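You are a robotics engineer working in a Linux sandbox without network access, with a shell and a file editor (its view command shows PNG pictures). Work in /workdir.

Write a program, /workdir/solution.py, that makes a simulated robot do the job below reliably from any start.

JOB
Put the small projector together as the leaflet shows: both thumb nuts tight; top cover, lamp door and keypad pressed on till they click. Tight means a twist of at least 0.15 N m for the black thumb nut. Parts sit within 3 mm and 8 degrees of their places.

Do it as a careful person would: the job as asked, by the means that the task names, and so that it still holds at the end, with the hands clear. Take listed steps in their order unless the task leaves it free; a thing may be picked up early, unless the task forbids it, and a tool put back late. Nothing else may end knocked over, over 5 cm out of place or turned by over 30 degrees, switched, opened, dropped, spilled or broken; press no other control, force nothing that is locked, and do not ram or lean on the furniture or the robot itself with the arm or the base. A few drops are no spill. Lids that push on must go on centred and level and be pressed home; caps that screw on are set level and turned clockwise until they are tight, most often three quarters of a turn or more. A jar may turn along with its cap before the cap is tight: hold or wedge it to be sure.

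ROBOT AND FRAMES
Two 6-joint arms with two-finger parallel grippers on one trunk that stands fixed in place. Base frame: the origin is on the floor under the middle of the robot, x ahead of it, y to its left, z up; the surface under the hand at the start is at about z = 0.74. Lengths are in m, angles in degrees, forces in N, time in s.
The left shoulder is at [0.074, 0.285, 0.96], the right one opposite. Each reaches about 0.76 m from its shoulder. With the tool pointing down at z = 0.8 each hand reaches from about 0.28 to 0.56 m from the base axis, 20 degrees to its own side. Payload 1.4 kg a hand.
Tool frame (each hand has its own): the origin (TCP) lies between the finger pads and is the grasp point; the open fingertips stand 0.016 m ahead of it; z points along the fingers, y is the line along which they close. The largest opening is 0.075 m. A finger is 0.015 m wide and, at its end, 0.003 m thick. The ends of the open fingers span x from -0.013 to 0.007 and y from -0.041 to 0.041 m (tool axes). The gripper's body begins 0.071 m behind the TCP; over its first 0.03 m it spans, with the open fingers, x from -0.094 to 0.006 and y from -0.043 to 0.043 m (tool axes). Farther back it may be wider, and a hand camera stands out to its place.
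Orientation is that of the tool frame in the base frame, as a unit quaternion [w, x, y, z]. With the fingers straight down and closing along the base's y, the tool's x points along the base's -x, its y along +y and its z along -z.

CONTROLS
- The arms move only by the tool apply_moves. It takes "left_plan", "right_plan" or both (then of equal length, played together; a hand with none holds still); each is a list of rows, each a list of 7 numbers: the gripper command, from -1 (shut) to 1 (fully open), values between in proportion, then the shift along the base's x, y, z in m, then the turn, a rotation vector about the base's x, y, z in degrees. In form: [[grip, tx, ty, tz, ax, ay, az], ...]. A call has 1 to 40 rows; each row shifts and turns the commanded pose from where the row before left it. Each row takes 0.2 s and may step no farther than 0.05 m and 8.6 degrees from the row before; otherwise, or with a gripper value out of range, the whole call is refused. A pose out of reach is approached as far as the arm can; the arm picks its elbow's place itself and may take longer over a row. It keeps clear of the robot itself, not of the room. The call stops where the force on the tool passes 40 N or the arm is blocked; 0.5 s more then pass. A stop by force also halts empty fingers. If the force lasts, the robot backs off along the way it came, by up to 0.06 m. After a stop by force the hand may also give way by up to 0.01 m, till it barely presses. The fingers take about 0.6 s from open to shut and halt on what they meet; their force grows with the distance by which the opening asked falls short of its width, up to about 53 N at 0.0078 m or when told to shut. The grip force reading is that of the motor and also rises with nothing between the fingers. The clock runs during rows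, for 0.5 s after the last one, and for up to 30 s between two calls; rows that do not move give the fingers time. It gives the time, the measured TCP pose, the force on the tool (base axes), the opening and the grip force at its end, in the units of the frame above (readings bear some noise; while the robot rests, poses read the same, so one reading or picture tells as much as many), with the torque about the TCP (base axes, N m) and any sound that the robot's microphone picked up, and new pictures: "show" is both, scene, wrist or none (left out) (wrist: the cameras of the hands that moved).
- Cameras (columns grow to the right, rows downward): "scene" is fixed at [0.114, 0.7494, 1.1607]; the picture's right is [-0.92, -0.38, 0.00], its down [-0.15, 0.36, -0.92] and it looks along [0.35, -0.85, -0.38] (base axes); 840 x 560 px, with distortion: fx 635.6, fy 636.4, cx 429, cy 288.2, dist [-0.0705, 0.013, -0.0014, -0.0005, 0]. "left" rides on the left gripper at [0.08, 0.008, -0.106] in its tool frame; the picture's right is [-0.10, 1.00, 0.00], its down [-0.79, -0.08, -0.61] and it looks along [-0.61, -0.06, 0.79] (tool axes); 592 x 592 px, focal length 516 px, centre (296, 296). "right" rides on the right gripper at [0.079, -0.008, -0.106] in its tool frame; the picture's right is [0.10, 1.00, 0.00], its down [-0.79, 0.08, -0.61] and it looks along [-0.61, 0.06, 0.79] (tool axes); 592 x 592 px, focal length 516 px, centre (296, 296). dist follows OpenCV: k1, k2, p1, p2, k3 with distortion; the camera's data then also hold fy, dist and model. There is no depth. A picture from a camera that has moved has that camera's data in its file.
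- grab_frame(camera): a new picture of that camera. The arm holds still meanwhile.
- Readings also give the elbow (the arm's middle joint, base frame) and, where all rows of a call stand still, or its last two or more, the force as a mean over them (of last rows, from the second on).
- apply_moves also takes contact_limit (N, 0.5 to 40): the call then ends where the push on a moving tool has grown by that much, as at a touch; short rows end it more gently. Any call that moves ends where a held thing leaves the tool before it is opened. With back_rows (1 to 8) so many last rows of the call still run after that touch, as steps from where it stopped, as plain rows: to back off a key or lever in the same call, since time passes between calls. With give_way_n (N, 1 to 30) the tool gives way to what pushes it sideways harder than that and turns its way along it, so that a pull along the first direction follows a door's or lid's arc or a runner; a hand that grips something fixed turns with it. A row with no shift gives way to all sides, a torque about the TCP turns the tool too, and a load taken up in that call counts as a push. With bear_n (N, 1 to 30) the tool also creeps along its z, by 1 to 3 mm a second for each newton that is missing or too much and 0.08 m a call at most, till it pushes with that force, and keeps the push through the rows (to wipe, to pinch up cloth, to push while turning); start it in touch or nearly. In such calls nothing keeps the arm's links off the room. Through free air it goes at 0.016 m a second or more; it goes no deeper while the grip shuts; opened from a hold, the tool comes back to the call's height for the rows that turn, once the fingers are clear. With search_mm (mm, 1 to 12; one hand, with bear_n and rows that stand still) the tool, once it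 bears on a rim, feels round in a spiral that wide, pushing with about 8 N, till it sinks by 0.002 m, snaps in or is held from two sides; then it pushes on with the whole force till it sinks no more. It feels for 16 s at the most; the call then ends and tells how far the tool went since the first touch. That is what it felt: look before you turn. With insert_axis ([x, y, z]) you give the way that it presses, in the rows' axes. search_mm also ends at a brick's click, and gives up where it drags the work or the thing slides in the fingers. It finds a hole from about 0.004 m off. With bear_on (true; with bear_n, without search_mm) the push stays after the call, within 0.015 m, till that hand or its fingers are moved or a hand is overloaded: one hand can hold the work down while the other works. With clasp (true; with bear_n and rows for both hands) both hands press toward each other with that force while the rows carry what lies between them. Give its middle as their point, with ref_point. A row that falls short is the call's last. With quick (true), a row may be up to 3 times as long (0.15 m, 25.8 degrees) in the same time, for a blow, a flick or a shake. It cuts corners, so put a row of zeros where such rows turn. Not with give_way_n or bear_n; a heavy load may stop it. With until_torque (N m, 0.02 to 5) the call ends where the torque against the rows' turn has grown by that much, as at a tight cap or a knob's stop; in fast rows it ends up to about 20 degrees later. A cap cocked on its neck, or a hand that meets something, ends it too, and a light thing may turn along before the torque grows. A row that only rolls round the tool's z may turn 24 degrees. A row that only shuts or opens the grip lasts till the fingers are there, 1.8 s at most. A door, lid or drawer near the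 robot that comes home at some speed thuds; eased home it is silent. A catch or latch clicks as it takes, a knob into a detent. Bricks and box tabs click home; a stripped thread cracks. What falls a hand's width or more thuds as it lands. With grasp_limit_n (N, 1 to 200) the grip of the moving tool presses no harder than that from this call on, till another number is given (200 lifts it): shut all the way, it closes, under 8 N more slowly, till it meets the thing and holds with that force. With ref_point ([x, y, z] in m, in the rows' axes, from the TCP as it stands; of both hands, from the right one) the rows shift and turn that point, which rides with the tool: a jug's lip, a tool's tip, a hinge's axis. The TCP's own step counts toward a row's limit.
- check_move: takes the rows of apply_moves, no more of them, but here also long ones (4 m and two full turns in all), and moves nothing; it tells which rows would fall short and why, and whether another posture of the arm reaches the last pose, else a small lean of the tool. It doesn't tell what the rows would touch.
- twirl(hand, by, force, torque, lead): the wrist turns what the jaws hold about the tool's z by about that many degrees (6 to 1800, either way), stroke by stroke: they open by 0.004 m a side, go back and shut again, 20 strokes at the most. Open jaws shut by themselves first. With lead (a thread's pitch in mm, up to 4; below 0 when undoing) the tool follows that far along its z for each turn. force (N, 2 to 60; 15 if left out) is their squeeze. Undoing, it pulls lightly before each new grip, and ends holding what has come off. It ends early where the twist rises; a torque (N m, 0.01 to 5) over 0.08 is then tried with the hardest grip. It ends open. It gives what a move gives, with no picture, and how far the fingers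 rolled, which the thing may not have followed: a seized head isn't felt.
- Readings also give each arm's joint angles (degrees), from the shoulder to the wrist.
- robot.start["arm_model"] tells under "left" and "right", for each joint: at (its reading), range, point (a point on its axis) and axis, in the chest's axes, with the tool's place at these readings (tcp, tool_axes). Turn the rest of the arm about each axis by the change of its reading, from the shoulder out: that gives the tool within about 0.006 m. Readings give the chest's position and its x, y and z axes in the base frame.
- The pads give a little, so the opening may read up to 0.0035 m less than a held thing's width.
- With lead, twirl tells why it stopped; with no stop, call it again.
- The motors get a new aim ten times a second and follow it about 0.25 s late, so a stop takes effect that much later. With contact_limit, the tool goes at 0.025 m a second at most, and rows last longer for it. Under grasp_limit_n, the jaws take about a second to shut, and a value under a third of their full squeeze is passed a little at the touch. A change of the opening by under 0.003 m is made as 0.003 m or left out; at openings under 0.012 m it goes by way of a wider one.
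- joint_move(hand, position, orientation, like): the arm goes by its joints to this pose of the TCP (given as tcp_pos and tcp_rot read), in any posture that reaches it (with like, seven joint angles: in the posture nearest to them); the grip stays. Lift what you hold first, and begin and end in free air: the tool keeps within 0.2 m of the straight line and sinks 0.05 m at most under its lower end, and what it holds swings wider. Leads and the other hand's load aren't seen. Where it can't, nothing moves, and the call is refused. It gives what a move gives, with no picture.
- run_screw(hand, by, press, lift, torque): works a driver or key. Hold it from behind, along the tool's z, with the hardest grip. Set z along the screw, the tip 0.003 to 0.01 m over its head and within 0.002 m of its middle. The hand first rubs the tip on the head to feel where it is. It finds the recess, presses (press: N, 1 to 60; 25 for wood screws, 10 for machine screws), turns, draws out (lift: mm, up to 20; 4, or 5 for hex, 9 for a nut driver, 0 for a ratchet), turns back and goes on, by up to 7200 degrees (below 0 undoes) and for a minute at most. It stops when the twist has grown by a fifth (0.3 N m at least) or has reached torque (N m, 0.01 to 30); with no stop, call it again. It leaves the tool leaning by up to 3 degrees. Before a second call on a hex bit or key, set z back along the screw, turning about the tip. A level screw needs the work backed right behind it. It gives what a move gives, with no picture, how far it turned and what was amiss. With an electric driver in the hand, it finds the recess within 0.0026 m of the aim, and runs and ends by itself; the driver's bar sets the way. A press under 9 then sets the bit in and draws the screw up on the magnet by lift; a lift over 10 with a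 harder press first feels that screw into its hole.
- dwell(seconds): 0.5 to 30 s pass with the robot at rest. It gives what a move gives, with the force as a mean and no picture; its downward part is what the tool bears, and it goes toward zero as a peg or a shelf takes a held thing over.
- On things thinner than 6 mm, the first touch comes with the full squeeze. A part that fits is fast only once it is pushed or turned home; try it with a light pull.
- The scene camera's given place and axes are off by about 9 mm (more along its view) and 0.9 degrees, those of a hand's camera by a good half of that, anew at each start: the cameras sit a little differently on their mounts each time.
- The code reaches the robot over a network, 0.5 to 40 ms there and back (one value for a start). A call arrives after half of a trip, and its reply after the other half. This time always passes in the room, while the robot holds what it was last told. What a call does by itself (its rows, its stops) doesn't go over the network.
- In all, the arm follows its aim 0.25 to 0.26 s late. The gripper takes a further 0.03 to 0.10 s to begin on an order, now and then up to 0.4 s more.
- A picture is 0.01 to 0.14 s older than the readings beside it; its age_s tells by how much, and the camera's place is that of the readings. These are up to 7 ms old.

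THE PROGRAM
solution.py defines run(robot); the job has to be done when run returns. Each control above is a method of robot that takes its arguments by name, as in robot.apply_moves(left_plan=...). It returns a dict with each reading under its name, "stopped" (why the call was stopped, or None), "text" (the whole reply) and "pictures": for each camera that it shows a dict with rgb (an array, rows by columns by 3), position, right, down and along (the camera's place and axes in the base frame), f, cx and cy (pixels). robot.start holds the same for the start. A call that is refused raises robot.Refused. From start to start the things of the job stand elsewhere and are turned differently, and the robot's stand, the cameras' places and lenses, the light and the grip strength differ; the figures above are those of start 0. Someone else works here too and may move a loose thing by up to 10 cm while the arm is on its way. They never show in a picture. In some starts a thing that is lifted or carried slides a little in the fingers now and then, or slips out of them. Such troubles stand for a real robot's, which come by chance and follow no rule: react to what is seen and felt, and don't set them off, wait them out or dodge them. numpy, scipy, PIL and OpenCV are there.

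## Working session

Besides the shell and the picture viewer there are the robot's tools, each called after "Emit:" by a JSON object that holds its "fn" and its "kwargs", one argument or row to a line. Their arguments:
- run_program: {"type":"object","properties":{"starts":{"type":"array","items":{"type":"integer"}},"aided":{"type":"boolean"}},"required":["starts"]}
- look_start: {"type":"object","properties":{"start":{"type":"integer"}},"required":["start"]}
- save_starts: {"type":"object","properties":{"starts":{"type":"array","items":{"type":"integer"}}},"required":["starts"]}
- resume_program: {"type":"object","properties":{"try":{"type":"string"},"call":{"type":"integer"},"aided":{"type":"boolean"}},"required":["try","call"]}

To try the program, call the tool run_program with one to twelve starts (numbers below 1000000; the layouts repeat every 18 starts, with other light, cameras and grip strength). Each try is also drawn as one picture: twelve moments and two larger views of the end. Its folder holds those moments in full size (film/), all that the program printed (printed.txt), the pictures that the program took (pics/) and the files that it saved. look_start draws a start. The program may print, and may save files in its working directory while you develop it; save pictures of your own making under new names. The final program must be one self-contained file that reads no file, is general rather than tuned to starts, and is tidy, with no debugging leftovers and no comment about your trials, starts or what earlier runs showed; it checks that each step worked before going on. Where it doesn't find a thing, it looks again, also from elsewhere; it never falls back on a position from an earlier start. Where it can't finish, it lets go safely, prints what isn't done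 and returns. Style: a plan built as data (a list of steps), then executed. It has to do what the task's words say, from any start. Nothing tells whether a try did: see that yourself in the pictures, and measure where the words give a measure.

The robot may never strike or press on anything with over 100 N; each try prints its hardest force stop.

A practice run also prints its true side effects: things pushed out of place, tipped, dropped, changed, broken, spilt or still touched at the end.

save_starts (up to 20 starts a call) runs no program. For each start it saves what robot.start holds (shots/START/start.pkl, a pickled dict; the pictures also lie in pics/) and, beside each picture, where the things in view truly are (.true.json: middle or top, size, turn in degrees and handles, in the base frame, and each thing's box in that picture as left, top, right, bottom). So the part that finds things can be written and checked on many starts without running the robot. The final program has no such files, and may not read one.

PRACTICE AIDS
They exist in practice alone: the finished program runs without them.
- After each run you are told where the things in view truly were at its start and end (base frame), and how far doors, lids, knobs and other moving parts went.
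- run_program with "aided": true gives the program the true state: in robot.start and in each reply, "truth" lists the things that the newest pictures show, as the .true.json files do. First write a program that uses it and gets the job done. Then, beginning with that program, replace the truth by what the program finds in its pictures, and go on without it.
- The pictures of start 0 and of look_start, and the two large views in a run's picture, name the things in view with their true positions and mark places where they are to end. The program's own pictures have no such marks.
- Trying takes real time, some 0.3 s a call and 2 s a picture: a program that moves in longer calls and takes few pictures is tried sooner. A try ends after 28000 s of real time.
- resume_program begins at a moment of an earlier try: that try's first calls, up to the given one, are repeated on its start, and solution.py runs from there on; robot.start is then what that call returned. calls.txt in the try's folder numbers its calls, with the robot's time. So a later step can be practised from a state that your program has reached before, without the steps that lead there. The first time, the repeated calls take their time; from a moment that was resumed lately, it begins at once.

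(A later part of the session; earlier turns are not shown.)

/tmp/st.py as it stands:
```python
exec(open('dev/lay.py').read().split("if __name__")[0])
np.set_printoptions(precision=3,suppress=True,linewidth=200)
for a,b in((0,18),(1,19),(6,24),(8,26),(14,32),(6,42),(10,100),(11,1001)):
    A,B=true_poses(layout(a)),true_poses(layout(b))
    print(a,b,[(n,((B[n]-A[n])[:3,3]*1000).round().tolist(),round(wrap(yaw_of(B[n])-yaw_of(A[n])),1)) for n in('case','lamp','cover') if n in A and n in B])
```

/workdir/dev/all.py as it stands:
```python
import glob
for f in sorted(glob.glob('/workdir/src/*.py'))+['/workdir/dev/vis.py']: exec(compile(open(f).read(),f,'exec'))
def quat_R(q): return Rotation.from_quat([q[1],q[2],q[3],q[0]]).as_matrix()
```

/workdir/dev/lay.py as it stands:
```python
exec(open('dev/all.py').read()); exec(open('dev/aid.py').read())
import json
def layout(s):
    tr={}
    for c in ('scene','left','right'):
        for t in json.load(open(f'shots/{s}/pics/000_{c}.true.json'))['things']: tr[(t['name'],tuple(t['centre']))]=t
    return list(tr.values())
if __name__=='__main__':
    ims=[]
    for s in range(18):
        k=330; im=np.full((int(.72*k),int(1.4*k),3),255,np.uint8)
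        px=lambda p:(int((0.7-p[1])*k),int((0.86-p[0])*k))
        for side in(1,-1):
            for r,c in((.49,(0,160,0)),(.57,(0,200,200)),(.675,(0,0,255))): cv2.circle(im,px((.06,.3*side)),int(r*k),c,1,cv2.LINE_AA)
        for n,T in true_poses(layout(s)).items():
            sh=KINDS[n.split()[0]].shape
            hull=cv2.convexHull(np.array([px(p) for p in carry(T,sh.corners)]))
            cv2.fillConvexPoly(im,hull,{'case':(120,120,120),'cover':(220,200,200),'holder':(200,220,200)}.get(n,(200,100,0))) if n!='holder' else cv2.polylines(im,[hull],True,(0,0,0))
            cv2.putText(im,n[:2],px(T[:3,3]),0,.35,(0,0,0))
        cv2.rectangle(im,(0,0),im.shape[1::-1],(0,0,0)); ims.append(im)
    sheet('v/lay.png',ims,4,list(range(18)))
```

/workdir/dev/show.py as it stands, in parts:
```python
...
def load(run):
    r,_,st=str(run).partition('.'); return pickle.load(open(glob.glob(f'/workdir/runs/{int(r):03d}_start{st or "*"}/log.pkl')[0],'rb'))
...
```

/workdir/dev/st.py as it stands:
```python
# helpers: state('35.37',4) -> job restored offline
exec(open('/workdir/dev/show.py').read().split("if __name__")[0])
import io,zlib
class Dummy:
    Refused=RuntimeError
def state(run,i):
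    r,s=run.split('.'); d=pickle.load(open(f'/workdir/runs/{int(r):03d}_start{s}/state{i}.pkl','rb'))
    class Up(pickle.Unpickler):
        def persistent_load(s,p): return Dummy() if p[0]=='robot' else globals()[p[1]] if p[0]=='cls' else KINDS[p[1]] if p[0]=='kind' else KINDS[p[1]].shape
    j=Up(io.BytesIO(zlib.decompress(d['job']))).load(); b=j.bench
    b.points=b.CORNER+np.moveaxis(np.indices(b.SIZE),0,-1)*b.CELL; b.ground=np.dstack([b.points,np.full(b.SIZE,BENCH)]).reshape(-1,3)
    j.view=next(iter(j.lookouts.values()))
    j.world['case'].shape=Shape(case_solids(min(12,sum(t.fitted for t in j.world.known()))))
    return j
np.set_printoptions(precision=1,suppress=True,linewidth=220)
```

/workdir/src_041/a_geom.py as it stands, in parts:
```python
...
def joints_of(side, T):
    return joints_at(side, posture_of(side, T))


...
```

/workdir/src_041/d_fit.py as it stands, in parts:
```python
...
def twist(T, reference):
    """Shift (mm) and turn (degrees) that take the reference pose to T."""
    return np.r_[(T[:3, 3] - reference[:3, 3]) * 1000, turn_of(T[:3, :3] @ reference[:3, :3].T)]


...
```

```bash
cd /workdir && sed -n '34,60p;100,122p;268,290p' runs/041_start402/trace.txt | cut -c1-200
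```

```text
 169.1     settled [ 0.1  0.1  0.9 -0.1 -0.2  0.2] 3s
 170.3     descended [ 0.  -0.   0.9 -0.  -0.3  0.1]
 171.6     closed 43.5 29.8
 172.4     see#21 wheel 0.95/0.93/349 d0.7,1.0 | holder 0.95/0.88/413 d1.6,0.2 | filter 0.79/0.72/413 d0.5,0.1 | spacer 2 0.97/0.94/73 d0.2,0.3
 172.4   INSERT wheel right tilt -0
 174.3       ! apply_moves {} {'stopped': 'stopped in row 5 (right hand): the held thing left the tool; the commanded pose is now the measured one'}
 174.3   TROUBLE stopped in row 5 (right hand): the held thing left the tool; the commanded pose is now the measured one
 174.3   RECOVER None
 175.2   TROUBLE the colour wheel is not where it was
 175.2   RECOVER wheel
 175.2   FORGET wheel
 177.8   FIND case ['wheel']
 177.8   FORGET ballast
 177.8     scan#22 right video:1.7 case:2.5 nut 1:1.8 keypad:2.6 holder:1.8 lamp:2.2 filter:3.1 spacer 1:1.9 speaker:2.0 spacer 2:2.1 cover:2.9 | missing 2
 181.6     scan#23 right video:1.7 mains:2.0 case:2.5 nut 1:1.8 keypad:2.6 holder:1.8 lamp:2.2 filter:3.1 wheel:1.4 optics:1.9 door:2.8 spacer 1:1.9 speaker:2.0 spacer 2:2.1 cover:2.9 | missing 1
 186.4     scan#24 right video:1.7 mains:2.0 case:2.5 nut 1:1.8 keypad:2.6 holder:1.8 lamp:2.2 filter:3.1 optics:1.9 door:2.8 spacer 1:1.9 speaker:2.0 blower:2.6 spacer 2:2.1 cover:2.9 | missing 1
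 190.6     scan#25 right video:1.7 mains:2.0 case:2.5 holder:1.8 lamp:2.2 filter:3.1 spacer 2:2.1 spacer 1:1.9 speaker:2.0 blower:2.6 optics:1.9 | missing 1
 196.3     scan#26 right mains:2.0 case:2.5 holder:1.8 lamp:2.2 filter:3.1 optics:1.9 fan:1.7 spacer 1:1.9 speaker:2.0 blower:2.6 spacer 2:2.1 | missing 1
 199.5     scan#27 right mains:2.0 spacer 1:1.9 speaker:2.0 holder:1.8 blower:2.6 filter:3.1 optics:1.9 fan:1.7 | missing 1
 205.6     scan#28 right video:1.7 case:2.5 door:2.8 keypad:2.6 spacer 1:1.9 speaker:2.0 lamp:2.2 cover:2.9 | missing 1
 209.0     scan#29 right video:1.7 case:2.5 lamp:2.2 optics:1.9 cover:2.9 | missing 1
 213.6     scan#30 right mains:2.0 | missing 1
 217.4     scan#31 right mains:2.0 holder:1.8 blower:2.6 fan:1.7 | missing 1
 225.7     scan#32 left door:2.8 keypad:2.6 cover:2.9 | missing 1
 228.5     scan#33 left door:2.8 cover:2.9 | missing 1
 233.3     scan#34 left video:1.7 case:2.5 door:2.8 keypad:2.6 nut 2:1.5 cover:2.9 | missing 1
 237.3     scan#35 left video:1.7 lamp:2.2 case:2.5 cover:2.9 | missing 1
 436.6     scan#74 right video:1.7 case:2.5 lamp:2.2 optics:1.9 cover:2.9 | missing 1
 444.4     scan#75 left door:2.8 cover:2.9 | missing 1
 449.1     scan#76 left nut 2:1.5 door:2.8 | missing 1
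 454.3     scan#77 left video:1.7 door:2.8 cover:2.9 | missing 1
 458.0     scan#78 left door:2.8 cover:2.9 | missing 1
 461.7     scan#79 left video:1.7 lamp:2.2 case:2.5 cover:2.9 | missing 1
 461.7   FIND wheel ['wheel']
 465.8     scan#80 left mains:2.0 case:2.5 holder:1.8 lamp:2.2 filter:3.1 optics:1.9 fan:1.7 spacer 1:1.9 speaker:2.0 blower:2.6 spacer 2:2.1 | missing 1
 476.5     RUMMAGED wheel 1.09 [ 490.3 -298.5  721.9] lean 66
 476.5     scan#81 right mains:2.0 spacer 1:1.9 holder:1.8 ballast:1.4 blower:2.6 optics:1.9 fan:1.7 | missing 0
 476.5   RAKE wheel [ 490.3 -298.5  721.9] 23.122415197713874
 483.1     see#82 optics 0.55/0.54/180 d1.3,0.1 | mains 0.82/0.74/664 d1.0,0.1 | ballast 0.71/0.68/444 d0.3,0.1 | wheel~ 0.58/0.53/369 s25 d22.6,11.7
 490.5       ! apply_moves {} {'stopped': 'stopped in row 34 (right hand): the force on the tool passed its limit at 40 N (the readings are from after the stop); the commanded pose is now the measured
 490.5   TROUBLE stopped in row 34 (right hand): the force on the tool passed its limit at 40 N (the readings are from after the stop); the commanded pose is now the measured one
 490.5   RECOVER None
 493.0       ! apply_moves {} {'right hand out of reach, approached as far as the arm can': "row 6 (row 6: the arm can't take that pose from this posture; short by 0.004 m and 0.0 degrees)"}
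 493.0   TROUBLE row 6 (row 6: the arm can't take that pose from this posture; short by 0.004 m and 0.0 degrees)
 493.0   RECOVER None
 495.0   PICK wheel right at [ 478.6 -296.7] tilt -27 w 44 
 508.4     see#83 holder 0.36/0.36/254 d0.2,0.0 REJ | mains 0.00/0.23/26 d0.0,0.0 REJ | ballast 0.86/0.83/429 d0.2,0.0 | wheel 0.26/0.25/399 d2.2,1.1 REJ
 508.4   TROUBLE the colour wheel is not where it was
 508.4   RECOVER wheel
 508.4   FORGET wheel
1011.5     see#176 optics 0.59/0.43/657 d1.2,0.2 | blower 0.96/0.92/38 d0.3,0.0
1011.5   PICK optics right at [ 400.7 -599. ] tilt 10 w 24 
1016.8     see#177 optics 0.59/0.58/676 d2.4,0.2
1019.9     settled [ 0.3  0.9  1.6  0.2 -0.4  0.1] 3s
1020.9     descended [ 0.2  1.  -0.8  0.3 -0.3  0.1]
1022.2     closed 21.6 29.7
1022.9     see#178 optics 0.56/0.55/691 d2.2,1.1
1022.9   INSERT optics right tilt 10
1036.0     see#179 optics 0.78/0.77/648 d0.7,1.0 | case~ 0.83/0.76/798 s24 d9.6,0.3 | cover 0.59/0.52/233 s18 d4.4,0.3 | video 0.54/0.08/269 d0.3,0.1
1038.2       ! apply_moves {} {'stopped': 'stopped in row 5 (right hand): the force on the tool passed its limit at 40 N (the readings are from after the stop); the commanded pose is now the measured 
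1038.2   TROUBLE stopped in row 5 (right hand): the force on the tool passed its limit at 40 N (the readings are from after the stop); the commanded pose is now the measured one
1038.2   RECOVER None
1045.5     see#180 optics 0.74/0.71/636 d0.2,0.4 | case 0.94/0.94/706 s24 d4.9,0.3 | cover 0.89/0.76/138 s37 d3.2,0.5 REJ | video 0.69/0.22/81 d0.2,0.0 | keypad 0.97/0.95/326 s27 d2.6,0.4
1045.5   INSERT optics right tilt 9
1048.6     see#181 optics 0.86/0.84/613 d0.1,0.2 | case 0.97/0.96/651 d1.4,0.1 | cover 0.91/0.87/317 d1.3,0.2 | video 0.94/0.89/349 d0.9,0.1
1052.5     settled [ 0.5  0.3 -1.7 -0.1  0.3 -0. ] 4s
1052.5     see#182 optics 0.70/0.65/561 d0.2,0.1 | case 0.94/0.92/786 d0.6,0.1 | cover 0.95/0.91/222 d0.6,0.1 | video 0.93/0.91/150 d0.1,0.0
1060.4     settled [ 1.2  0.8  1.9  0.2 -0.1  0.5] 8s
1062.2     felt False [ 0.4 -0.2  1.9  0.2  0.   0.3] [-1.0, -0.6, 0.4] z 806.5
1062.2     see#183 optics 0.64/0.64/447 s14 d2.0,1.4 | case 0.94/0.92/830 d1.3,0.0 | cover 0.92/0.88/169 d0.6,0.0 | video 0.97/0.94/106 d0.1,0.0
1062.2     touches [ 0.1 -0.2 -3.3  1.6 -0.3  0.3]
1064.1     see#184 optics 0.63/0.63/457 d0.7,0.2 | case 0.92/0.88/824 s9 d1.4,0.1 | cover 0.92/0.88/168 d0.5,0.1 | video 0.97/0.94/106 d0.0,0.0
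1066.0     settled [ 0.3  0.3  0.9 -0.2 -0.2 -0.3] 2s
```

```bash
cd /workdir && python dev/show.py 41.407 79 80 82 86 89 94 97 103 105 -c=3 -z=0.75 "-box=(0,0,592,592)"
```

```text
(no output)
```

View /workdir/v/s.jpg

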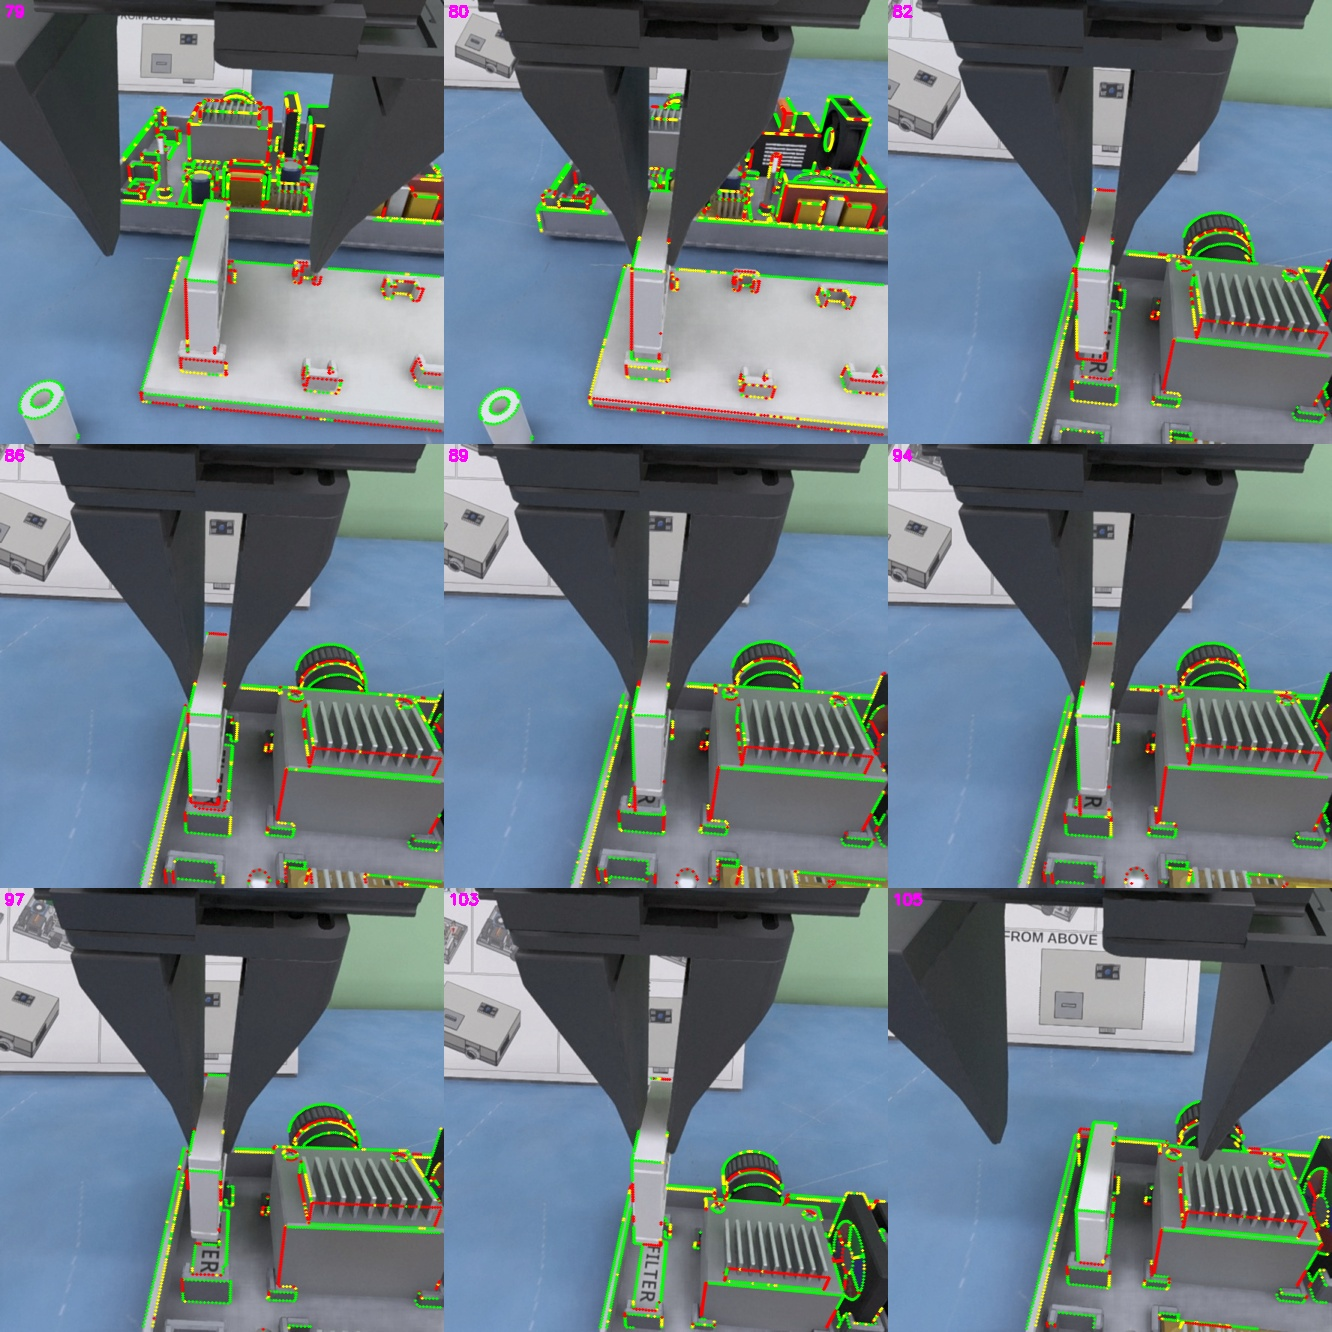

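```bash
cd /workdir && sed -n '122,268p' runs/041_start402/trace.txt | grep -v "scan#\|settled\|descended" | cut -c1-175 | head -100
```

```text
 508.4   FORGET wheel
 510.2   FIND case ['wheel']
 588.6   FORGET mains
 663.2   FIND wheel ['wheel']
 669.3     RUMMAGED wheel 1.09 [ 481.  -296.7  732. ] lean 63
 669.3   PICK wheel right at [ 481.  -296.7] tilt -18 w 44 
 678.4     see#118 optics 1.00/1.00/44 d0.2,0.0 | mains 0.99/0.99/73 d0.2,0.0 | ballast 0.86/0.84/351 d0.2,0.1 | wheel~ 0.37/0.26/492 d7.0,2.1 REJ
 678.4   TROUBLE the colour wheel is not where it was
 678.4   RECOVER wheel
 678.4   FORGET wheel
 679.8   FIND case ['wheel']
 841.5   FIND wheel ['wheel']
 856.4     RUMMAGED wheel 1.16 [ 473.9 -296.2  744.2] lean 74
 856.4   PICK wheel right at [ 473.9 -296.2] tilt -18 w 44 
 862.1     see#154 holder 0.26/0.37/39 d0.6,0.0 REJ | mains 1.00/1.00/83 d1.0,0.1 | ballast 0.93/0.91/337 d0.3,0.1 | wheel~ 0.57/0.56/410 d0.6,0.5
 868.7     closed 43.2 29.6
 869.4     see#155 wheel 0.49/0.46/372 d0.5,0.4 | holder 0.24/0.36/36 d0.4,0.0 REJ | mains 0.96/0.93/154 d0.6,0.1 | ballast 0.94/0.90/233 d1.1,0.1
 869.4   SET wheel [ 448. -576.] 45 lean 0
 875.8     see#156 wheel~ 0.61/0.45/379 d3.9,1.0 | blower 0.89/0.80/80 d1.5,0.1
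 885.5   FORGET wheel
 885.5     see#157 blower 0.87/0.79/67 d0.1,0.0 | wheel~ 0.02/0.04/482 d2.4,0.2 REJ
 885.5   TROUBLE the colour wheel is not where it was
 885.5   RECOVER wheel
 887.0   FIND case ['wheel']
 892.2   PICK wheel right at [ 413.2 -542.4] tilt -0 w 44 
 897.0     see#160 blower 0.88/0.85/400 d1.4,0.1 | wheel 0.97/0.97/411 d0.4,0.1
 906.2     closed 43.2 29.1
 907.2     see#161 wheel 0.97/0.97/325 d0.9,0.3 | blower 0.78/0.73/427 s10 d2.0,0.1
 907.2   SET wheel [ 387.5 -556.1] -30 lean 90
 912.7     see#162 wheel 0.96/0.95/325 d0.2,0.1
 919.6     see#163 wheel~ 0.98/0.98/397 d0.7,0.2
 919.6   PICK wheel right at [ 387.3 -556.9] tilt -34 w 44 
 924.4     see#164 blower 0.93/0.87/32 d1.5,0.1 | wheel 0.99/0.99/411 d1.9,0.2
 934.0     closed 43.2 28.6
 934.7     see#165 wheel 1.00/0.99/373 d0.8,0.3
 934.7   SET wheel [ 448. -576.] 45 lean 0
 941.3     see#166 wheel 0.92/0.92/373 d0.2,0.2 | blower 0.88/0.80/91 d1.5,0.1
 948.9     see#167 blower 0.86/0.79/91 d0.6,0.0 | wheel 0.92/0.89/443 d1.4,0.1
 948.9   PICK wheel right at [ 446.2 -574.6] tilt 10 w 44 
 954.5     see#168 blower 0.70/0.68/124 d1.1,0.1 | wheel 1.00/1.00/403 d0.3,0.2
 960.4     closed 43.2 29.8
 961.1     see#169 wheel 0.99/0.98/359 d1.3,0.9 | blower 0.81/0.76/189 d1.4,0.1
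 961.1   INSERT wheel right tilt 9
 968.1     see#170 wheel 0.98/0.97/344 d1.6,0.9 | case 0.97/0.97/900 d1.8,0.2 | cover 0.85/0.80/136 d0.4,0.1 | video 0.95/0.90/593 d0.2,0.1 | lamp 1.00/1.00/32 d0.2,0.0 | keyp
 972.9     see#171 wheel 0.96/0.95/362 d0.5,0.1 | case 0.96/0.96/892 d1.8,0.1 | cover 0.86/0.80/159 d0.6,0.1 | video 0.96/0.92/432 d0.3,0.1 | keypad 0.99/0.96/215 d0.2,0.1
 982.5     felt True [-0.6  0.3  0.1  0.3  0.4  0.2] [-0.2, 1.1, 0.7] z 798.7
 986.9     see#172 case 0.96/0.95/900 d0.4,0.1 | cover 0.80/0.67/157 d0.1,0.0 | video 0.96/0.92/451 d0.2,0.0 | wheel 0.94/0.91/347 d1.0,0.2 | keypad 0.98/0.96/369 d0.2,0.1
 986.9     seated [ 0.4  0.  -0.9  0.1 -0.1  0.2]
 986.9 STEP 3 fit the optical unit call 633
 986.9   PICK optics right at [ 613.7 -215.4] tilt 32 w 56 
 991.5     see#173 cover 0.97/0.92/25 d1.5,0.1 | video 0.94/0.87/241 d0.4,0.0 | optics 0.55/0.47/733 d0.8,0.5 | lamp 1.00/1.00/36 d0.4,0.0
 997.0     closed 55.8 30.5
 997.7     see#174 optics 0.54/0.46/669 d1.1,0.3 | video 0.96/0.92/154 d1.4,0.1
 997.7   SET optics [ 400. -600.] -105 lean 0
1004.2     see#175 optics 0.57/0.39/669 d0.1,0.2 | blower 0.93/0.89/173 d0.8,0.1
1011.5     see#176 optics 0.59/0.43/657 d1.2,0.2 | blower 0.96/0.92/38 d0.3,0.0
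```

```bash
cd /workdir && cat src/i_scout.py
```

```text
# ---------------------------------------------------------------- looking

IN_HAND = np.array([0.6, 0.3, 0.6, 0.4, 0.8, 0.4])
TUMBLED = np.array([12, 12, 12, 20, 20, 15])


def overlap(*pair):
    """Whether two things would take up the same room."""
    small, large = sorted(pair, key=lambda thing: length(thing.kind.size))
    points = carry(inv(large.T) @ small.T, small.kind.middle + (box_points(small.shape, 0.01) - small.kind.middle) * 0.7)
    inside = np.all((points > large.shape.low - (0, 0, 0.02)) & (points < large.shape.high), 1)
    return inside.any() and (large.sort != "holder" or small.sort in LARGE)


def first_guess(kind):
    """Spreads of the pose of a thing that has just been found; a small one may stand on the holder."""
    return (40, 40, 0.2, 0.2, 0.2, 12) if kind in LARGE else (40, 40, 5, 3.5, 3.5, 12)


class Scout:
    """The robot at its bench: what it knows of it, and how it finds out more."""

    def __init__(self, robot):
        start = robot.start
        self.world = Map({hand: inv(tool_pose(start, hand)) @ camera_pose(start["pictures"][hand]) for hand in SIDES})
        self.arms = {hand: Arm(robot, hand, self.world) for hand in SIDES}
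        self.bench = Bench(scene_view(start["pictures"]["scene"]))
        self.robot, self.working, self.lookouts = robot, None, {}

    def park(self, arm):
        arm.travel(pose((0.3, 0.55 * arm.side, 0.96), tool_turn(40 * arm.side)), 0.93)

    def use(self, arm):
        """Gives the room over the bench to one arm."""
        if self.working not in (None, arm):
            self.park(self.working)
        self.working = arm

    def in_sight(self, arm):
        return sorted(self.world.in_sight(self.view), key=lambda thing: (thing is not arm.held, -length(thing.kind.size)))

    def see(self, arm, *wanted):
        """Takes a picture and learns from all that it shows; tells whether the wanted things are in it.

        Where something is amiss it looks a second time, and then forgets the things that have gone."""
        world = self.world
        for _ in range(2):
            self.view, seen, gone = view, _, _ = arm.look(), set(), []
            for thing in self.in_sight(arm):
                if thing is arm.held:
                    world.loosen(thing, IN_HAND)
                fit = world.observe(view, thing, thing in wanted)
                if fit.good:
                    seen.add(thing)
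                elif world.has_gone(view, thing, fit):
                    gone.append(thing)
            if seen.issuperset(wanted) and not gone:
                break
            arm.rest()
        for thing in gone:
            thing.forget()
        return seen.issuperset(wanted)

    def confirm(self, arm, confirmed):
        """Adds to a set the things that the last picture shows just where they are taken to be."""
        world, view = self.world, self.view
        for thing in self.in_sight(arm):
            if thing not in confirmed and thing.known and world.is_sharp(view, thing):
                fit = world.match(view, thing)
                if fit.count >= 30 and fit.surprise < 35 and fit.share >= (0.72 if thing.merit else 0.5) and fit.worst > 0.3:
                    world.learn(view, thing, fit)
                    confirmed.add(thing)
                elif world.has_gone(view, thing, fit):
                    thing.forget()

    def try_out(self, model, T, others):
        """Fits a supposed thing to the last picture; returns it with its merit, which is zero for a poor fit."""
        thing = self.world.trial(model, self.world.resting(model.sort, T), first_guess(model.sort))
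        fit = self.world.match(self.view, thing, T, others=scene_of(others))
        if fit.count >= 40 and fit.share > 0.68 and fit.surprise < 25:
            agreed, without, shown = resemblance(self.view, thing.shape, fit.T, scene_of(others))
            free = stands_free(self.view, thing.shape, fit.T, scene_of(t for t in others if t.sort != "holder"))
            merit = fit.share * agreed * fit.count ** 0.2 * min(1.0, free / 0.75)
            merit *= 1.4 if any(gap_between(fit.T, slot)[0] < 0.004 for slot in self.slots_for(model.sort)) else 1.0
            merit *= 0.85 if fit.T[2, :3] @ thing.doubted_up > 0.9 else 1.0
            thing.merit = merit * (merit > 1.05 and agreed > without + 0.1 and shown > (0.35 if thing.sort in LARGE else 0.6))
        thing.local = fit.T
        return thing

    def slots_for(self, kind):
        """The poses at which the holder, whichever way round it stands, would have a part of this kind."""
        holder = self.world["holder"]
        if kind not in SLOTS or holder not in self.world.in_sight(self.view):
            return []
        return [holder.T @ flat(0, way * SLOTS[kind] / 1000, FLOOR / 1000) for way in BOTH]

    def candidates(self, finder, model):
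        """Poses at which the last picture may show a thing."""
        lying = LYING.get(model.sort, ()) if model.sort in SLIM or model.last is not None else ()
        count = len(stances(model.sort)) if model.fallen else 1 + len(lying)
        return [T for stance in range(count) for _, T in finder.sightings(model.sort, model.looks, stance)] + self.slots_for(model.sort)

    def rummage(self, thing):
        """Searches the last picture for a part that has come to rest in or on other things, and enters it into the map."""
        world, view, seat = self.world, self.view, SEATS[thing.name]
        scene, poses = scene_of(world.in_sight(view)), []
        if world[seat.host] in world.in_sight(view):
            poses += [raised(world[seat.host].T @ seat.S, height) for height in (0, seat.depth, seat.entry)]
        if thing.searches > 1 and thing.sort not in LARGE:
            finder, relief = Finder(view, view.hidden, view.cover(scene, 20), as_expected(view, scene), BENCH + 0.025), Relief(scene)
            poses += [P for T in self.candidates(finder, thing) for P in perches(view, thing.sort, T, relief)]

        def fitted(T):
            fit = world.match(view, world.trial(thing, T, TUMBLED), T, others=scene)
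            agreed, without, shown = resemblance(view, thing.shape, fit.T, scene) if fit.count >= 40 else (0, 0, 0)
            return fit.share * agreed * fit.count ** 0.2 * (fit.share > 0.4 and agreed > without + 0.1 and shown > 0.35), fit.T

        found = [(0.0, None)] + [fitted(T) for T in poses]
        for keep in (6, 3):
            found += [fitted(T) for merit, T in sorted(found, key=lambda item: -item[0])[:keep] if merit]
        merit, T = max(found, key=lambda item: item[0])
        if merit > 1.0:
            world.put(thing, T, TUMBLED)
            world.learn(view, thing, world.match(view, thing, T))
            thing.merit, thing.grounded = merit, True

    def adopt(self, found, confirmed):
        """Enters a find into the map, as a known thing or in place of weaker claims; returns a set of what it is."""
        world, view = self.world, self.view
        twins = [t for t in world.loose() if t.sort == found.sort]
        turns = (found.T, found.T @ HALF_TURN) if found.sort in TWO_FACED else copies(found.sort, found.T)
        for thing in (t for t in twins if t.known and t not in confirmed):
            fit = world.match(view, thing, min(turns, key=lambda T: gap_between(T, thing.T)[1]))
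            if fit.surprise < 35 and fit.share > 0.6:
                break
        else:
            rivals = [t for t in world.loose() if t.known and overlap(found, t)]
            thing = min(twins, key=lambda t: (t not in rivals, t.merit), default=None)
            if thing is None or any(t.merit * (1.5 if t in confirmed else 1) >= found.merit for t in rivals + [thing]):
                return set()
            for other in rivals + [thing]:
                other.forget()
            world.put(thing, world.resting(found.sort, found.T), first_guess(found.sort))
            thing.grounded = found.sort in LARGE
            fit = world.match(view, thing, found.T)
        world.learn(view, thing, fit)
        thing.merit = max(thing.merit, found.merit)
        return {thing}

    def scan(self, arm):
        """Takes a picture and enters into the map whatever it shows; returns the things that it is taken to show."""
        world, confirmed = self.world, set()
        self.view = view = arm.look()
        self.confirm(arm, confirmed)
        settled = {t for t in world.known(*confirmed)
                   if t.parent is not None or t.sightings > 1 and t.merit > 1.5 and world.is_sharp(view, t)}
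        models = {t.sort: t for t in world.loose() if t not in settled and not (t in confirmed and t.merit > 1.5)}
        sure = confirmed | settled.intersection(world.in_sight(view))
        hidden = view.hidden | view.cover(scene_of(t for t in sure if t.sort != "holder"), 2)
        pixels = np.indices(view.size[::-1])[::-1].reshape(2, -1).T
        on_bench = self.bench.possible[self.bench.cells(view.on_level(pixels, BENCH + 0.02))] > 0
        finder = Finder(view, hidden, on_bench.reshape(hidden.shape), view.bare)
        for large in (True, False):
            before = view.camera
            found = [self.try_out(model, T, sure) for model in models.values()
                     if (model.sort in LARGE) == large for T in self.candidates(finder, model)]
            for thing in sorted((thing for thing in found if thing.merit), key=lambda thing: -thing.merit):
                thing = self.try_out(thing, view.camera @ inv(before) @ thing.T, sure)
                if thing.merit:
                    sure = {t for t in sure | self.adopt(thing, sure | settled) if t.known}
        confirmed |= sure - settled
        self.confirm(arm, confirmed)
        for thing in self.missing():
            if not thing.known and thing.last is not None and thing.name in SEATS:
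                self.rummage(thing)
        return [thing for thing in confirmed | sure if thing.known]

    def missing(self):
        return [thing for thing in self.world.loose() if not thing.certain]

    def search(self, interest, done):
        """Looks wherever there is most of interest, till the gain that is left says it is done; returns the views."""
        bench, views = self.bench, []
        interest = (interest * bench.possible)[bench.COARSE].ravel()
        costs = {arm: spots.costs.copy() for arm, spots in self.lookouts.items() if arm.held is None or arm.held.sort not in LARGE}
        for _ in range(32):
            puzzling = [thing for thing in self.missing() if thing.known]
            options = [(*self.lookouts[arm].best(arm.T, interest, puzzling, costs[arm]), arm) for arm in costs]
            index, gain, arm = max(options, key=lambda option: option[1] * (1.0 if option[2] is self.working else 0.45))
            if done(gain):
                break
            self.use(arm)
            arm.travel(self.lookouts[arm].poses[index], 0.92)
            costs[arm][index] += 10
            shown = scene_of(thing for thing in self.scan(arm) if thing.certain and thing.sort != "holder")
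            odd = bench.as_shown(self.view, self.view.hidden | (self.view.bare > 0.5) | self.view.cover(shown, 10))[0]
            odd = cv2.dilate(cv2.morphologyEx(odd, cv2.MORPH_OPEN, disc(1)), disc(5))[bench.COARSE].ravel()
            interest = interest * (1 - np.where(odd, 0.6, 0.95) * self.lookouts[arm].shown_from(arm.T))
            views.append(self.view.without_colours())
        self.ground_all()
        return views

    def ground_all(self):
        for thing in self.world.known():
            if not thing.grounded and self.world["holder"].known:
                self.world.ground(thing)
                thing.grounded = True

    def chart(self, views):
        """Notes where these views show the bare bench, and where the leaflet stands."""
        scene = scene_of(self.world.known())
        for view in views:
            view.camera = view.eye.camera(view.read)
            self.bench.note(view, scene)
        self.bench.votes += self.bench.covered(scene)
        self.world.put(self.world["leaflet"], self.bench.leaflet_pose(scene), np.zeros(6))

    def survey(self):
        """Gets to know the hands, the bench and all that is on it."""
        for arm in self.arms.values():
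            self.park(arm)
        for arm in self.arms.values():
            self.lookouts[arm] = Lookouts(arm, arm.find_fingers(), self.bench.places)
        self.chart(self.search(self.bench.promise, lambda gain: gain < 12 and not self.missing()))
        return True

    def find(self, wanted):
        """Looks for a thing and for any other that has gone: first about where they were, and then all over the bench."""
        for _ in range(8):
            due = [thing for thing in self.missing() if thing.searches < (3 if thing is wanted and not thing.known else 1)]
            if not due:
                break
            thing = min(due, key=lambda thing: thing is wanted)
            thing.searches += 1
            if thing.searches > 1:
                self.bench.possible = cv2.dilate(self.bench.possible, np.ones((1, 51), np.uint8))
            if thing.sort == "case":
                thing.looks = Shape(self.world.whole(thing))
            if thing.fallen and thing.searches == 1:
                self.scan(self.working)
            near = np.zeros(self.bench.SIZE) if thing.last is None else np.sum((self.bench.points - thing.last[:2]) ** 2, -1)
            self.search(np.exp(-near / 0.09 ** 2) + 0.02, lambda gain: thing.certain)
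        if not wanted.known:
            raise Impossible(f"the {wanted.kind.title} is nowhere to be seen")

    def check_spot(self, thing, T):
        """Looks to make sure that the bench is bare where a thing is to stand."""
        spot = self.bench.covered([(thing.shape, T)])
        if not self.bench.is_free(spot, self.search(spot, lambda gain: gain < 2), scene_of(self.world.known())):
            raise Trouble(f"something is in the way of the {thing.kind.title}")
```

```bash
cd /workdir && python dev/show.py 41.402 173 176 177 178 179 181 -c=3 -z=0.75 "-box=(0,0,592,592)"
```

```text
(no output)
```

View /workdir/v/s.jpg

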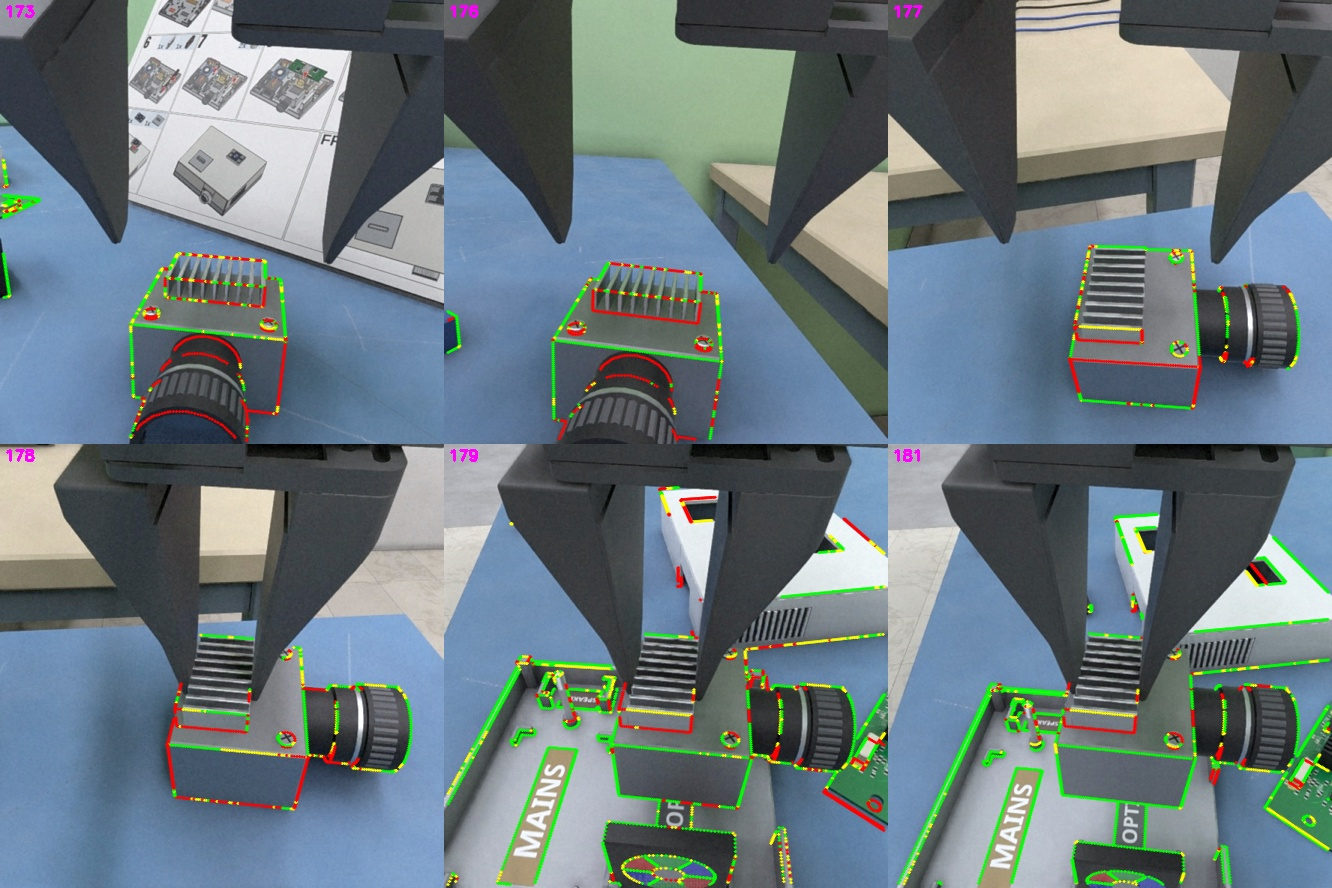

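```bash
cd /workdir && cat dev/trace.py | head -60; python - <<'E'
import pickle,numpy as np
m=pickle.load(open('runs/041_start402/moves.pkl','rb'))
print(type(m),len(m),m[0] if not isinstance(m[0],dict) else m[0].keys())
E
```

```text
# ======== development instrumentation
import pickle,time,traceback,os,io,zlib,sys
np.set_printoptions(precision=1,suppress=True,linewidth=200)
DEV=dict(log=[],t=0.0,truth={},verbose=False,t0=time.time(),out=None,brief=[],n=0,step=0)
def say(*a):
    if DEV['out'] is None: DEV['out']=open('trace.txt','w')
    print(f"{DEV['t']:6.1f}",*a,file=DEV['out'],flush=True)
def extra(o): return {k:v for k,v in o.items() if not k.startswith('stopped in') and not any(k.startswith(p) for p in('left_','right_','chest','truth','pictures','text','time_s')) and 'allow a turn' not in k and 'so far' not in k and v}
class Proxy:
    def __init__(s,r): s._r=r; s.start=r.start; s.Refused=r.Refused
    def __getattr__(s,n):
        f=getattr(s._r,n)
        def call(**k):
            o=f(**k); DEV['t']=o.get('time_s',DEV['t']); DEV['n']+=1
            if n=='grab_frame': DEV['truth']=o.get('truth')
            elif extra(o): say('      !',n,{a:b for a,b in k.items() if 'plan' not in a},extra(o))
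            return o
        return call
def wrap_(cls,name,before=None,after=None):
    f=getattr(cls,name)
    def g(self,*a,**k):
        c=before(self,*a,**k) if before else None
        r=f(self,*a,**k)
        if after: after(self,r,c,*a,**k)
        return r
    setattr(cls,name,g)
_obs=Map.observe
def observe_(self,view,thing,wanted):
    T=thing.T; P=self.P[thing.slot,thing.slot].copy(); f=_obs(self,view,thing,wanted); d=twist(f.T,T); slack=1 if np.trace(f.doubt)>25 else None
    if f.count>=25 and (DEV['verbose'] or not thing.fitted or thing.sort in('nut','cover')): view.__dict__.setdefault('notes',[]).append(f"{thing.name}{'' if slack is None else '~'} {f.share:.2f}/{f.worst:.2f}/{f.count}"+(f" s{f.surprise:.0f}" if f.surprise>8 else '')+(f" d{length(d[:3]):.1f},{length(d[3:]):.1f}")+('' if f.good else ' REJ'))
    return f
Map.observe=observe_
def snap(job,arm,view):
    DEV['log'].append(dict(t=DEV['t'],hand=arm.hand,jpg=cv2.imencode('.jpg',np.clip(view.raw,0,255).astype(np.uint8),[1,94])[1],f=view.f,centre=view.centre,cam=view.camera,tool=arm.T,read=view.read,opening=arm.opening,things={t.name:t.T for t in job.world.known()},truth=DEV['truth'],held=arm.held and arm.held.name,parts=sum(t.fitted for t in job.world.known())))
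def after_see(job,r,c,arm,*w):
    snap(job,arm,job.view); say(f"    see#{len(DEV['log'])-1}",' | '.join(getattr(job.view,'notes',[])))
wrap_(Scout,'see',after=after_see)
def after_scan(job,r,c,arm):
    snap(job,arm,job.view); say(f"    scan#{len(DEV['log'])-1}",arm.hand,' '.join(f'{t.name}:{t.merit:.1f}' for t in r),'| missing',len(job.missing()))
wrap_(Scout,'scan',after=after_scan)
def note(x): DEV['brief'].append(x)
wrap_(Scout,'find',before=lambda j,t:j.missing() and (say('  FIND',t.name,[m.name for m in j.missing()]),note('F')))
wrap_(Scout,'chart',after=lambda j,r,c,v:(say('  CHART',[t.name for t in j.missing()],{t.name:(*(t.T[:3,3]*1000).round().astype(int).tolist(),round(yaw_of(t.T)),round(lean_of(t.T))) for t in j.world.known()}),note(f'{len(v)}v')))
wrap_(Arm,'settle',before=lambda a,*x,**k:DEV['t'],after=lambda a,r,c,T,*x,**k:say('    settled',a.miss(T),'%.0fs'%(DEV['t']-c)))
wrap_(Arm,'descend',after=lambda a,r,c,T,*x,**k:say('    descended',a.miss(T)))
wrap_(Arm,'push',after=lambda a,r,c,T:say('    pushed',a.clicked,twist(a.T,T)))
wrap_(Arm,'set_grip',after=lambda a,r,c,o,**k:o==0 and say('    closed %.1f'%(a.opening*1000),a.reply[a.hand+'_grasp_force']))
wrap_(Job,'pick',before=lambda j,a,t,g,s:say('  PICK',t.name,a.hand,'at',s[:2,3]*1000,'tilt %.0f w %.0f'%(tilt_of(s@g.G),g.width*1000),'' if g.approach is g else 'SKEW %.0f'%(g.approach.width*1000)))
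wrap_(Job,'set_down',before=lambda j,a,T:(say('  SET',a.held.name,T[:2,3]*1000,round(yaw_of(T)),'lean %.0f'%lean_of(T)),note('h')))
wrap_(Job,'insert',before=lambda j,a,S:say('  INSERT',a.held.name,a.hand,'tilt %.0f'%tilt_of(S@inv(a.held.local))))
wrap_(Job,'feel_in',after=lambda j,r,c,a,goal,*e:(say('    felt',r,twist(a.T,goal(0)),a.reply[a.hand+'_contact_force'],'z %.1f'%(a.read[2,3]*1000)),r or note('x')))
def before_seated(j,t):
    L=inv(j.world[SEATS[t.name].host].T)@t.T; S=min(copies(t.sort,SEATS[t.name].S),key=lambda S:gap_between(L,S)[1]); return twist(L,S),t.parent
def after_seated(j,r,c,t):
    if r or c[1] is not None: say('    seated' if r else '    NOT SEATED',c[0]); r or note('N')
wrap_(Job,'check_seat',before=before_seated,after=after_seated)
wrap_(Scout,'rummage',after=lambda j,r,c,t:t.known and (say('    RUMMAGED',t.name,'%.2f'%t.merit,t.T[:3,3]*1000,'lean %.0f'%lean_of(t.T)),note('U')))
def after_play(a,r,c,path,*x,**k): DEV.setdefault('moves',[]).append(dict(t=DEV['t'],side=a.side,before=c,aim=a.aim,read=a.read,F=a.reply[a.hand+'_contact_force'],M=a.reply[a.hand+'_wrist_torque'],why=r,held=a.held and a.held.name,opening=a.opening))
wrap_(Arm,'play',before=lambda a,*x,**k:(a.aim,a.read),after=after_play)
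<class 'list'> 1207 dict_keys(['t', 'side', 'before', 'aim', 'read', 'F', 'M', 'why', 'held', 'opening'])
```

```bash
cd /workdir && python - <<'E'
exec(open('dev/st.py').read())
m=pickle.load(open('runs/041_start402/moves.pkl','rb'))
for d in m:
    if 1018<d['t']<1053:
        print('%.1f'%d['t'],d['side'],'aim',d['aim'][:3,3]*1000,'lag',twist(d['aim'],d['read']),'F',d['F'],'M',d['M'],'q',joints_of(d['side'],d['read']),bool(d['why']))
E
```

```text
1018.4 -1 aim [ 433.  -606.8  831.2] lag [ 3.6 -1.2  9.4 -1.4  1.9 -0.1] F [3.8, -2.3, -0.4] M [0.0, 0.1, -0.02] q [-42.2  45.   78.   44.   95.7  60.9] False
1019.9 -1 aim [ 431.9 -602.1  820.8] lag [ 3.9 -0.4 11.  -1.3  1.5  0.1] F [-2.0, 2.6, 0.5] M [-0.02, -0.03, -0.01] q [-40.9  49.5  72.   50.1  98.8  61.8] False
1020.9 -1 aim [ 431.9 -602.3  806.4] lag [ 3.8 -0.3  8.6 -1.2  1.6  0.1] F [4.7, -3.5, 0.2] M [0.01, 0.03, -0.02] q [-40.9  50.4  73.2  47.9  98.8  61.7] False
1022.2 -1 aim [ 431.9 -602.3  806.4] lag [ 4.2  0.2  9.  -1.1  1.9 -0. ] F [2.3, -2.4, 1.1] M [0.09, 0.0, 0.01] q [-41.1  50.2  73.7  47.3  98.6  61.5] False
1022.9 -1 aim [ 431.3 -603.6  818.8] lag [ 7.3 -3.7 20.6 -2.1  1.1  0.1] F [-1.3, 1.3, -2.5] M [-0.05, -0.06, 0.01] q [-41.1  50.1  73.6  48.6  98.6  61.5] False
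1035.3 -1 aim [438.4  46.6 884.1] lag [ -5.8 -11.2  40.1  -0.5   0.5   0.1] F [-17.5, -15.9, -8.2] M [0.49, -0.49, 0.03] q [ 42.9  71.4  22.2  76.2  81.5 -32.7] False
1036.0 -1 aim [438.4  46.6 884.1] lag [ -5.8 -11.2  40.   -0.5   0.5   0.1] F [-15.9, -14.0, -9.1] M [0.52, -0.53, 0.01] q [ 42.9  71.4  22.1  76.2  81.5 -32.7] False
1038.2 -1 aim [437.2  54.6 809.3] lag [0. 0. 0. 0. 0. 0.] F [-0.3, -0.8, -0.5] M [0.07, -0.05, 0.03] q [ 43.3  74.6  23.8  74.8  82.  -32.4] True
1045.5 -1 aim [404.3  18.8 879.2] lag [ 3.7 -0.8  5.8  0.4 -0.7  0. ] F [3.7, 4.0, -1.6] M [-0.02, 0.07, 0.01] q [ 43.1  55.1  47.3  74.   81.6 -32.6] False
1047.9 -1 aim [440.   46.9 874.7] lag [ 6.3  0.7  3.3  0.2 -1.4 -0.2] F [-3.4, -2.3, -3.1] M [0.01, 0.05, -0.04] q [ 42.8  60.4  37.5  71.4  81.8 -33.3] False
1048.6 -1 aim [440.   46.9 874.7] lag [ 6.5  0.3  3.   0.2 -1.4 -0.2] F [-0.5, -0.8, -2.2] M [0.05, 0.05, 0.0] q [ 42.9  60.5  37.3  71.5  81.8 -33.3] False
1051.0 -1 aim [440.6  48.  825.6] lag [ 6.4  0.9  5.5  0.4 -1.2 -0.1] F [-6.3, -4.2, -2.9] M [0.01, -0.04, -0.07] q [ 43.1  60.5  49.   59.5  82.5 -33. ] False
1052.5 -1 aim [443.3  50.1 821.1] lag [ 6.9  1.2  3.8  0.3 -0.9 -0.1] F [2.5, 2.8, -1.9] M [0.01, 0.05, -0.03] q [ 43.2  60.8  49.1  58.6  83.1 -32.9] False
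```

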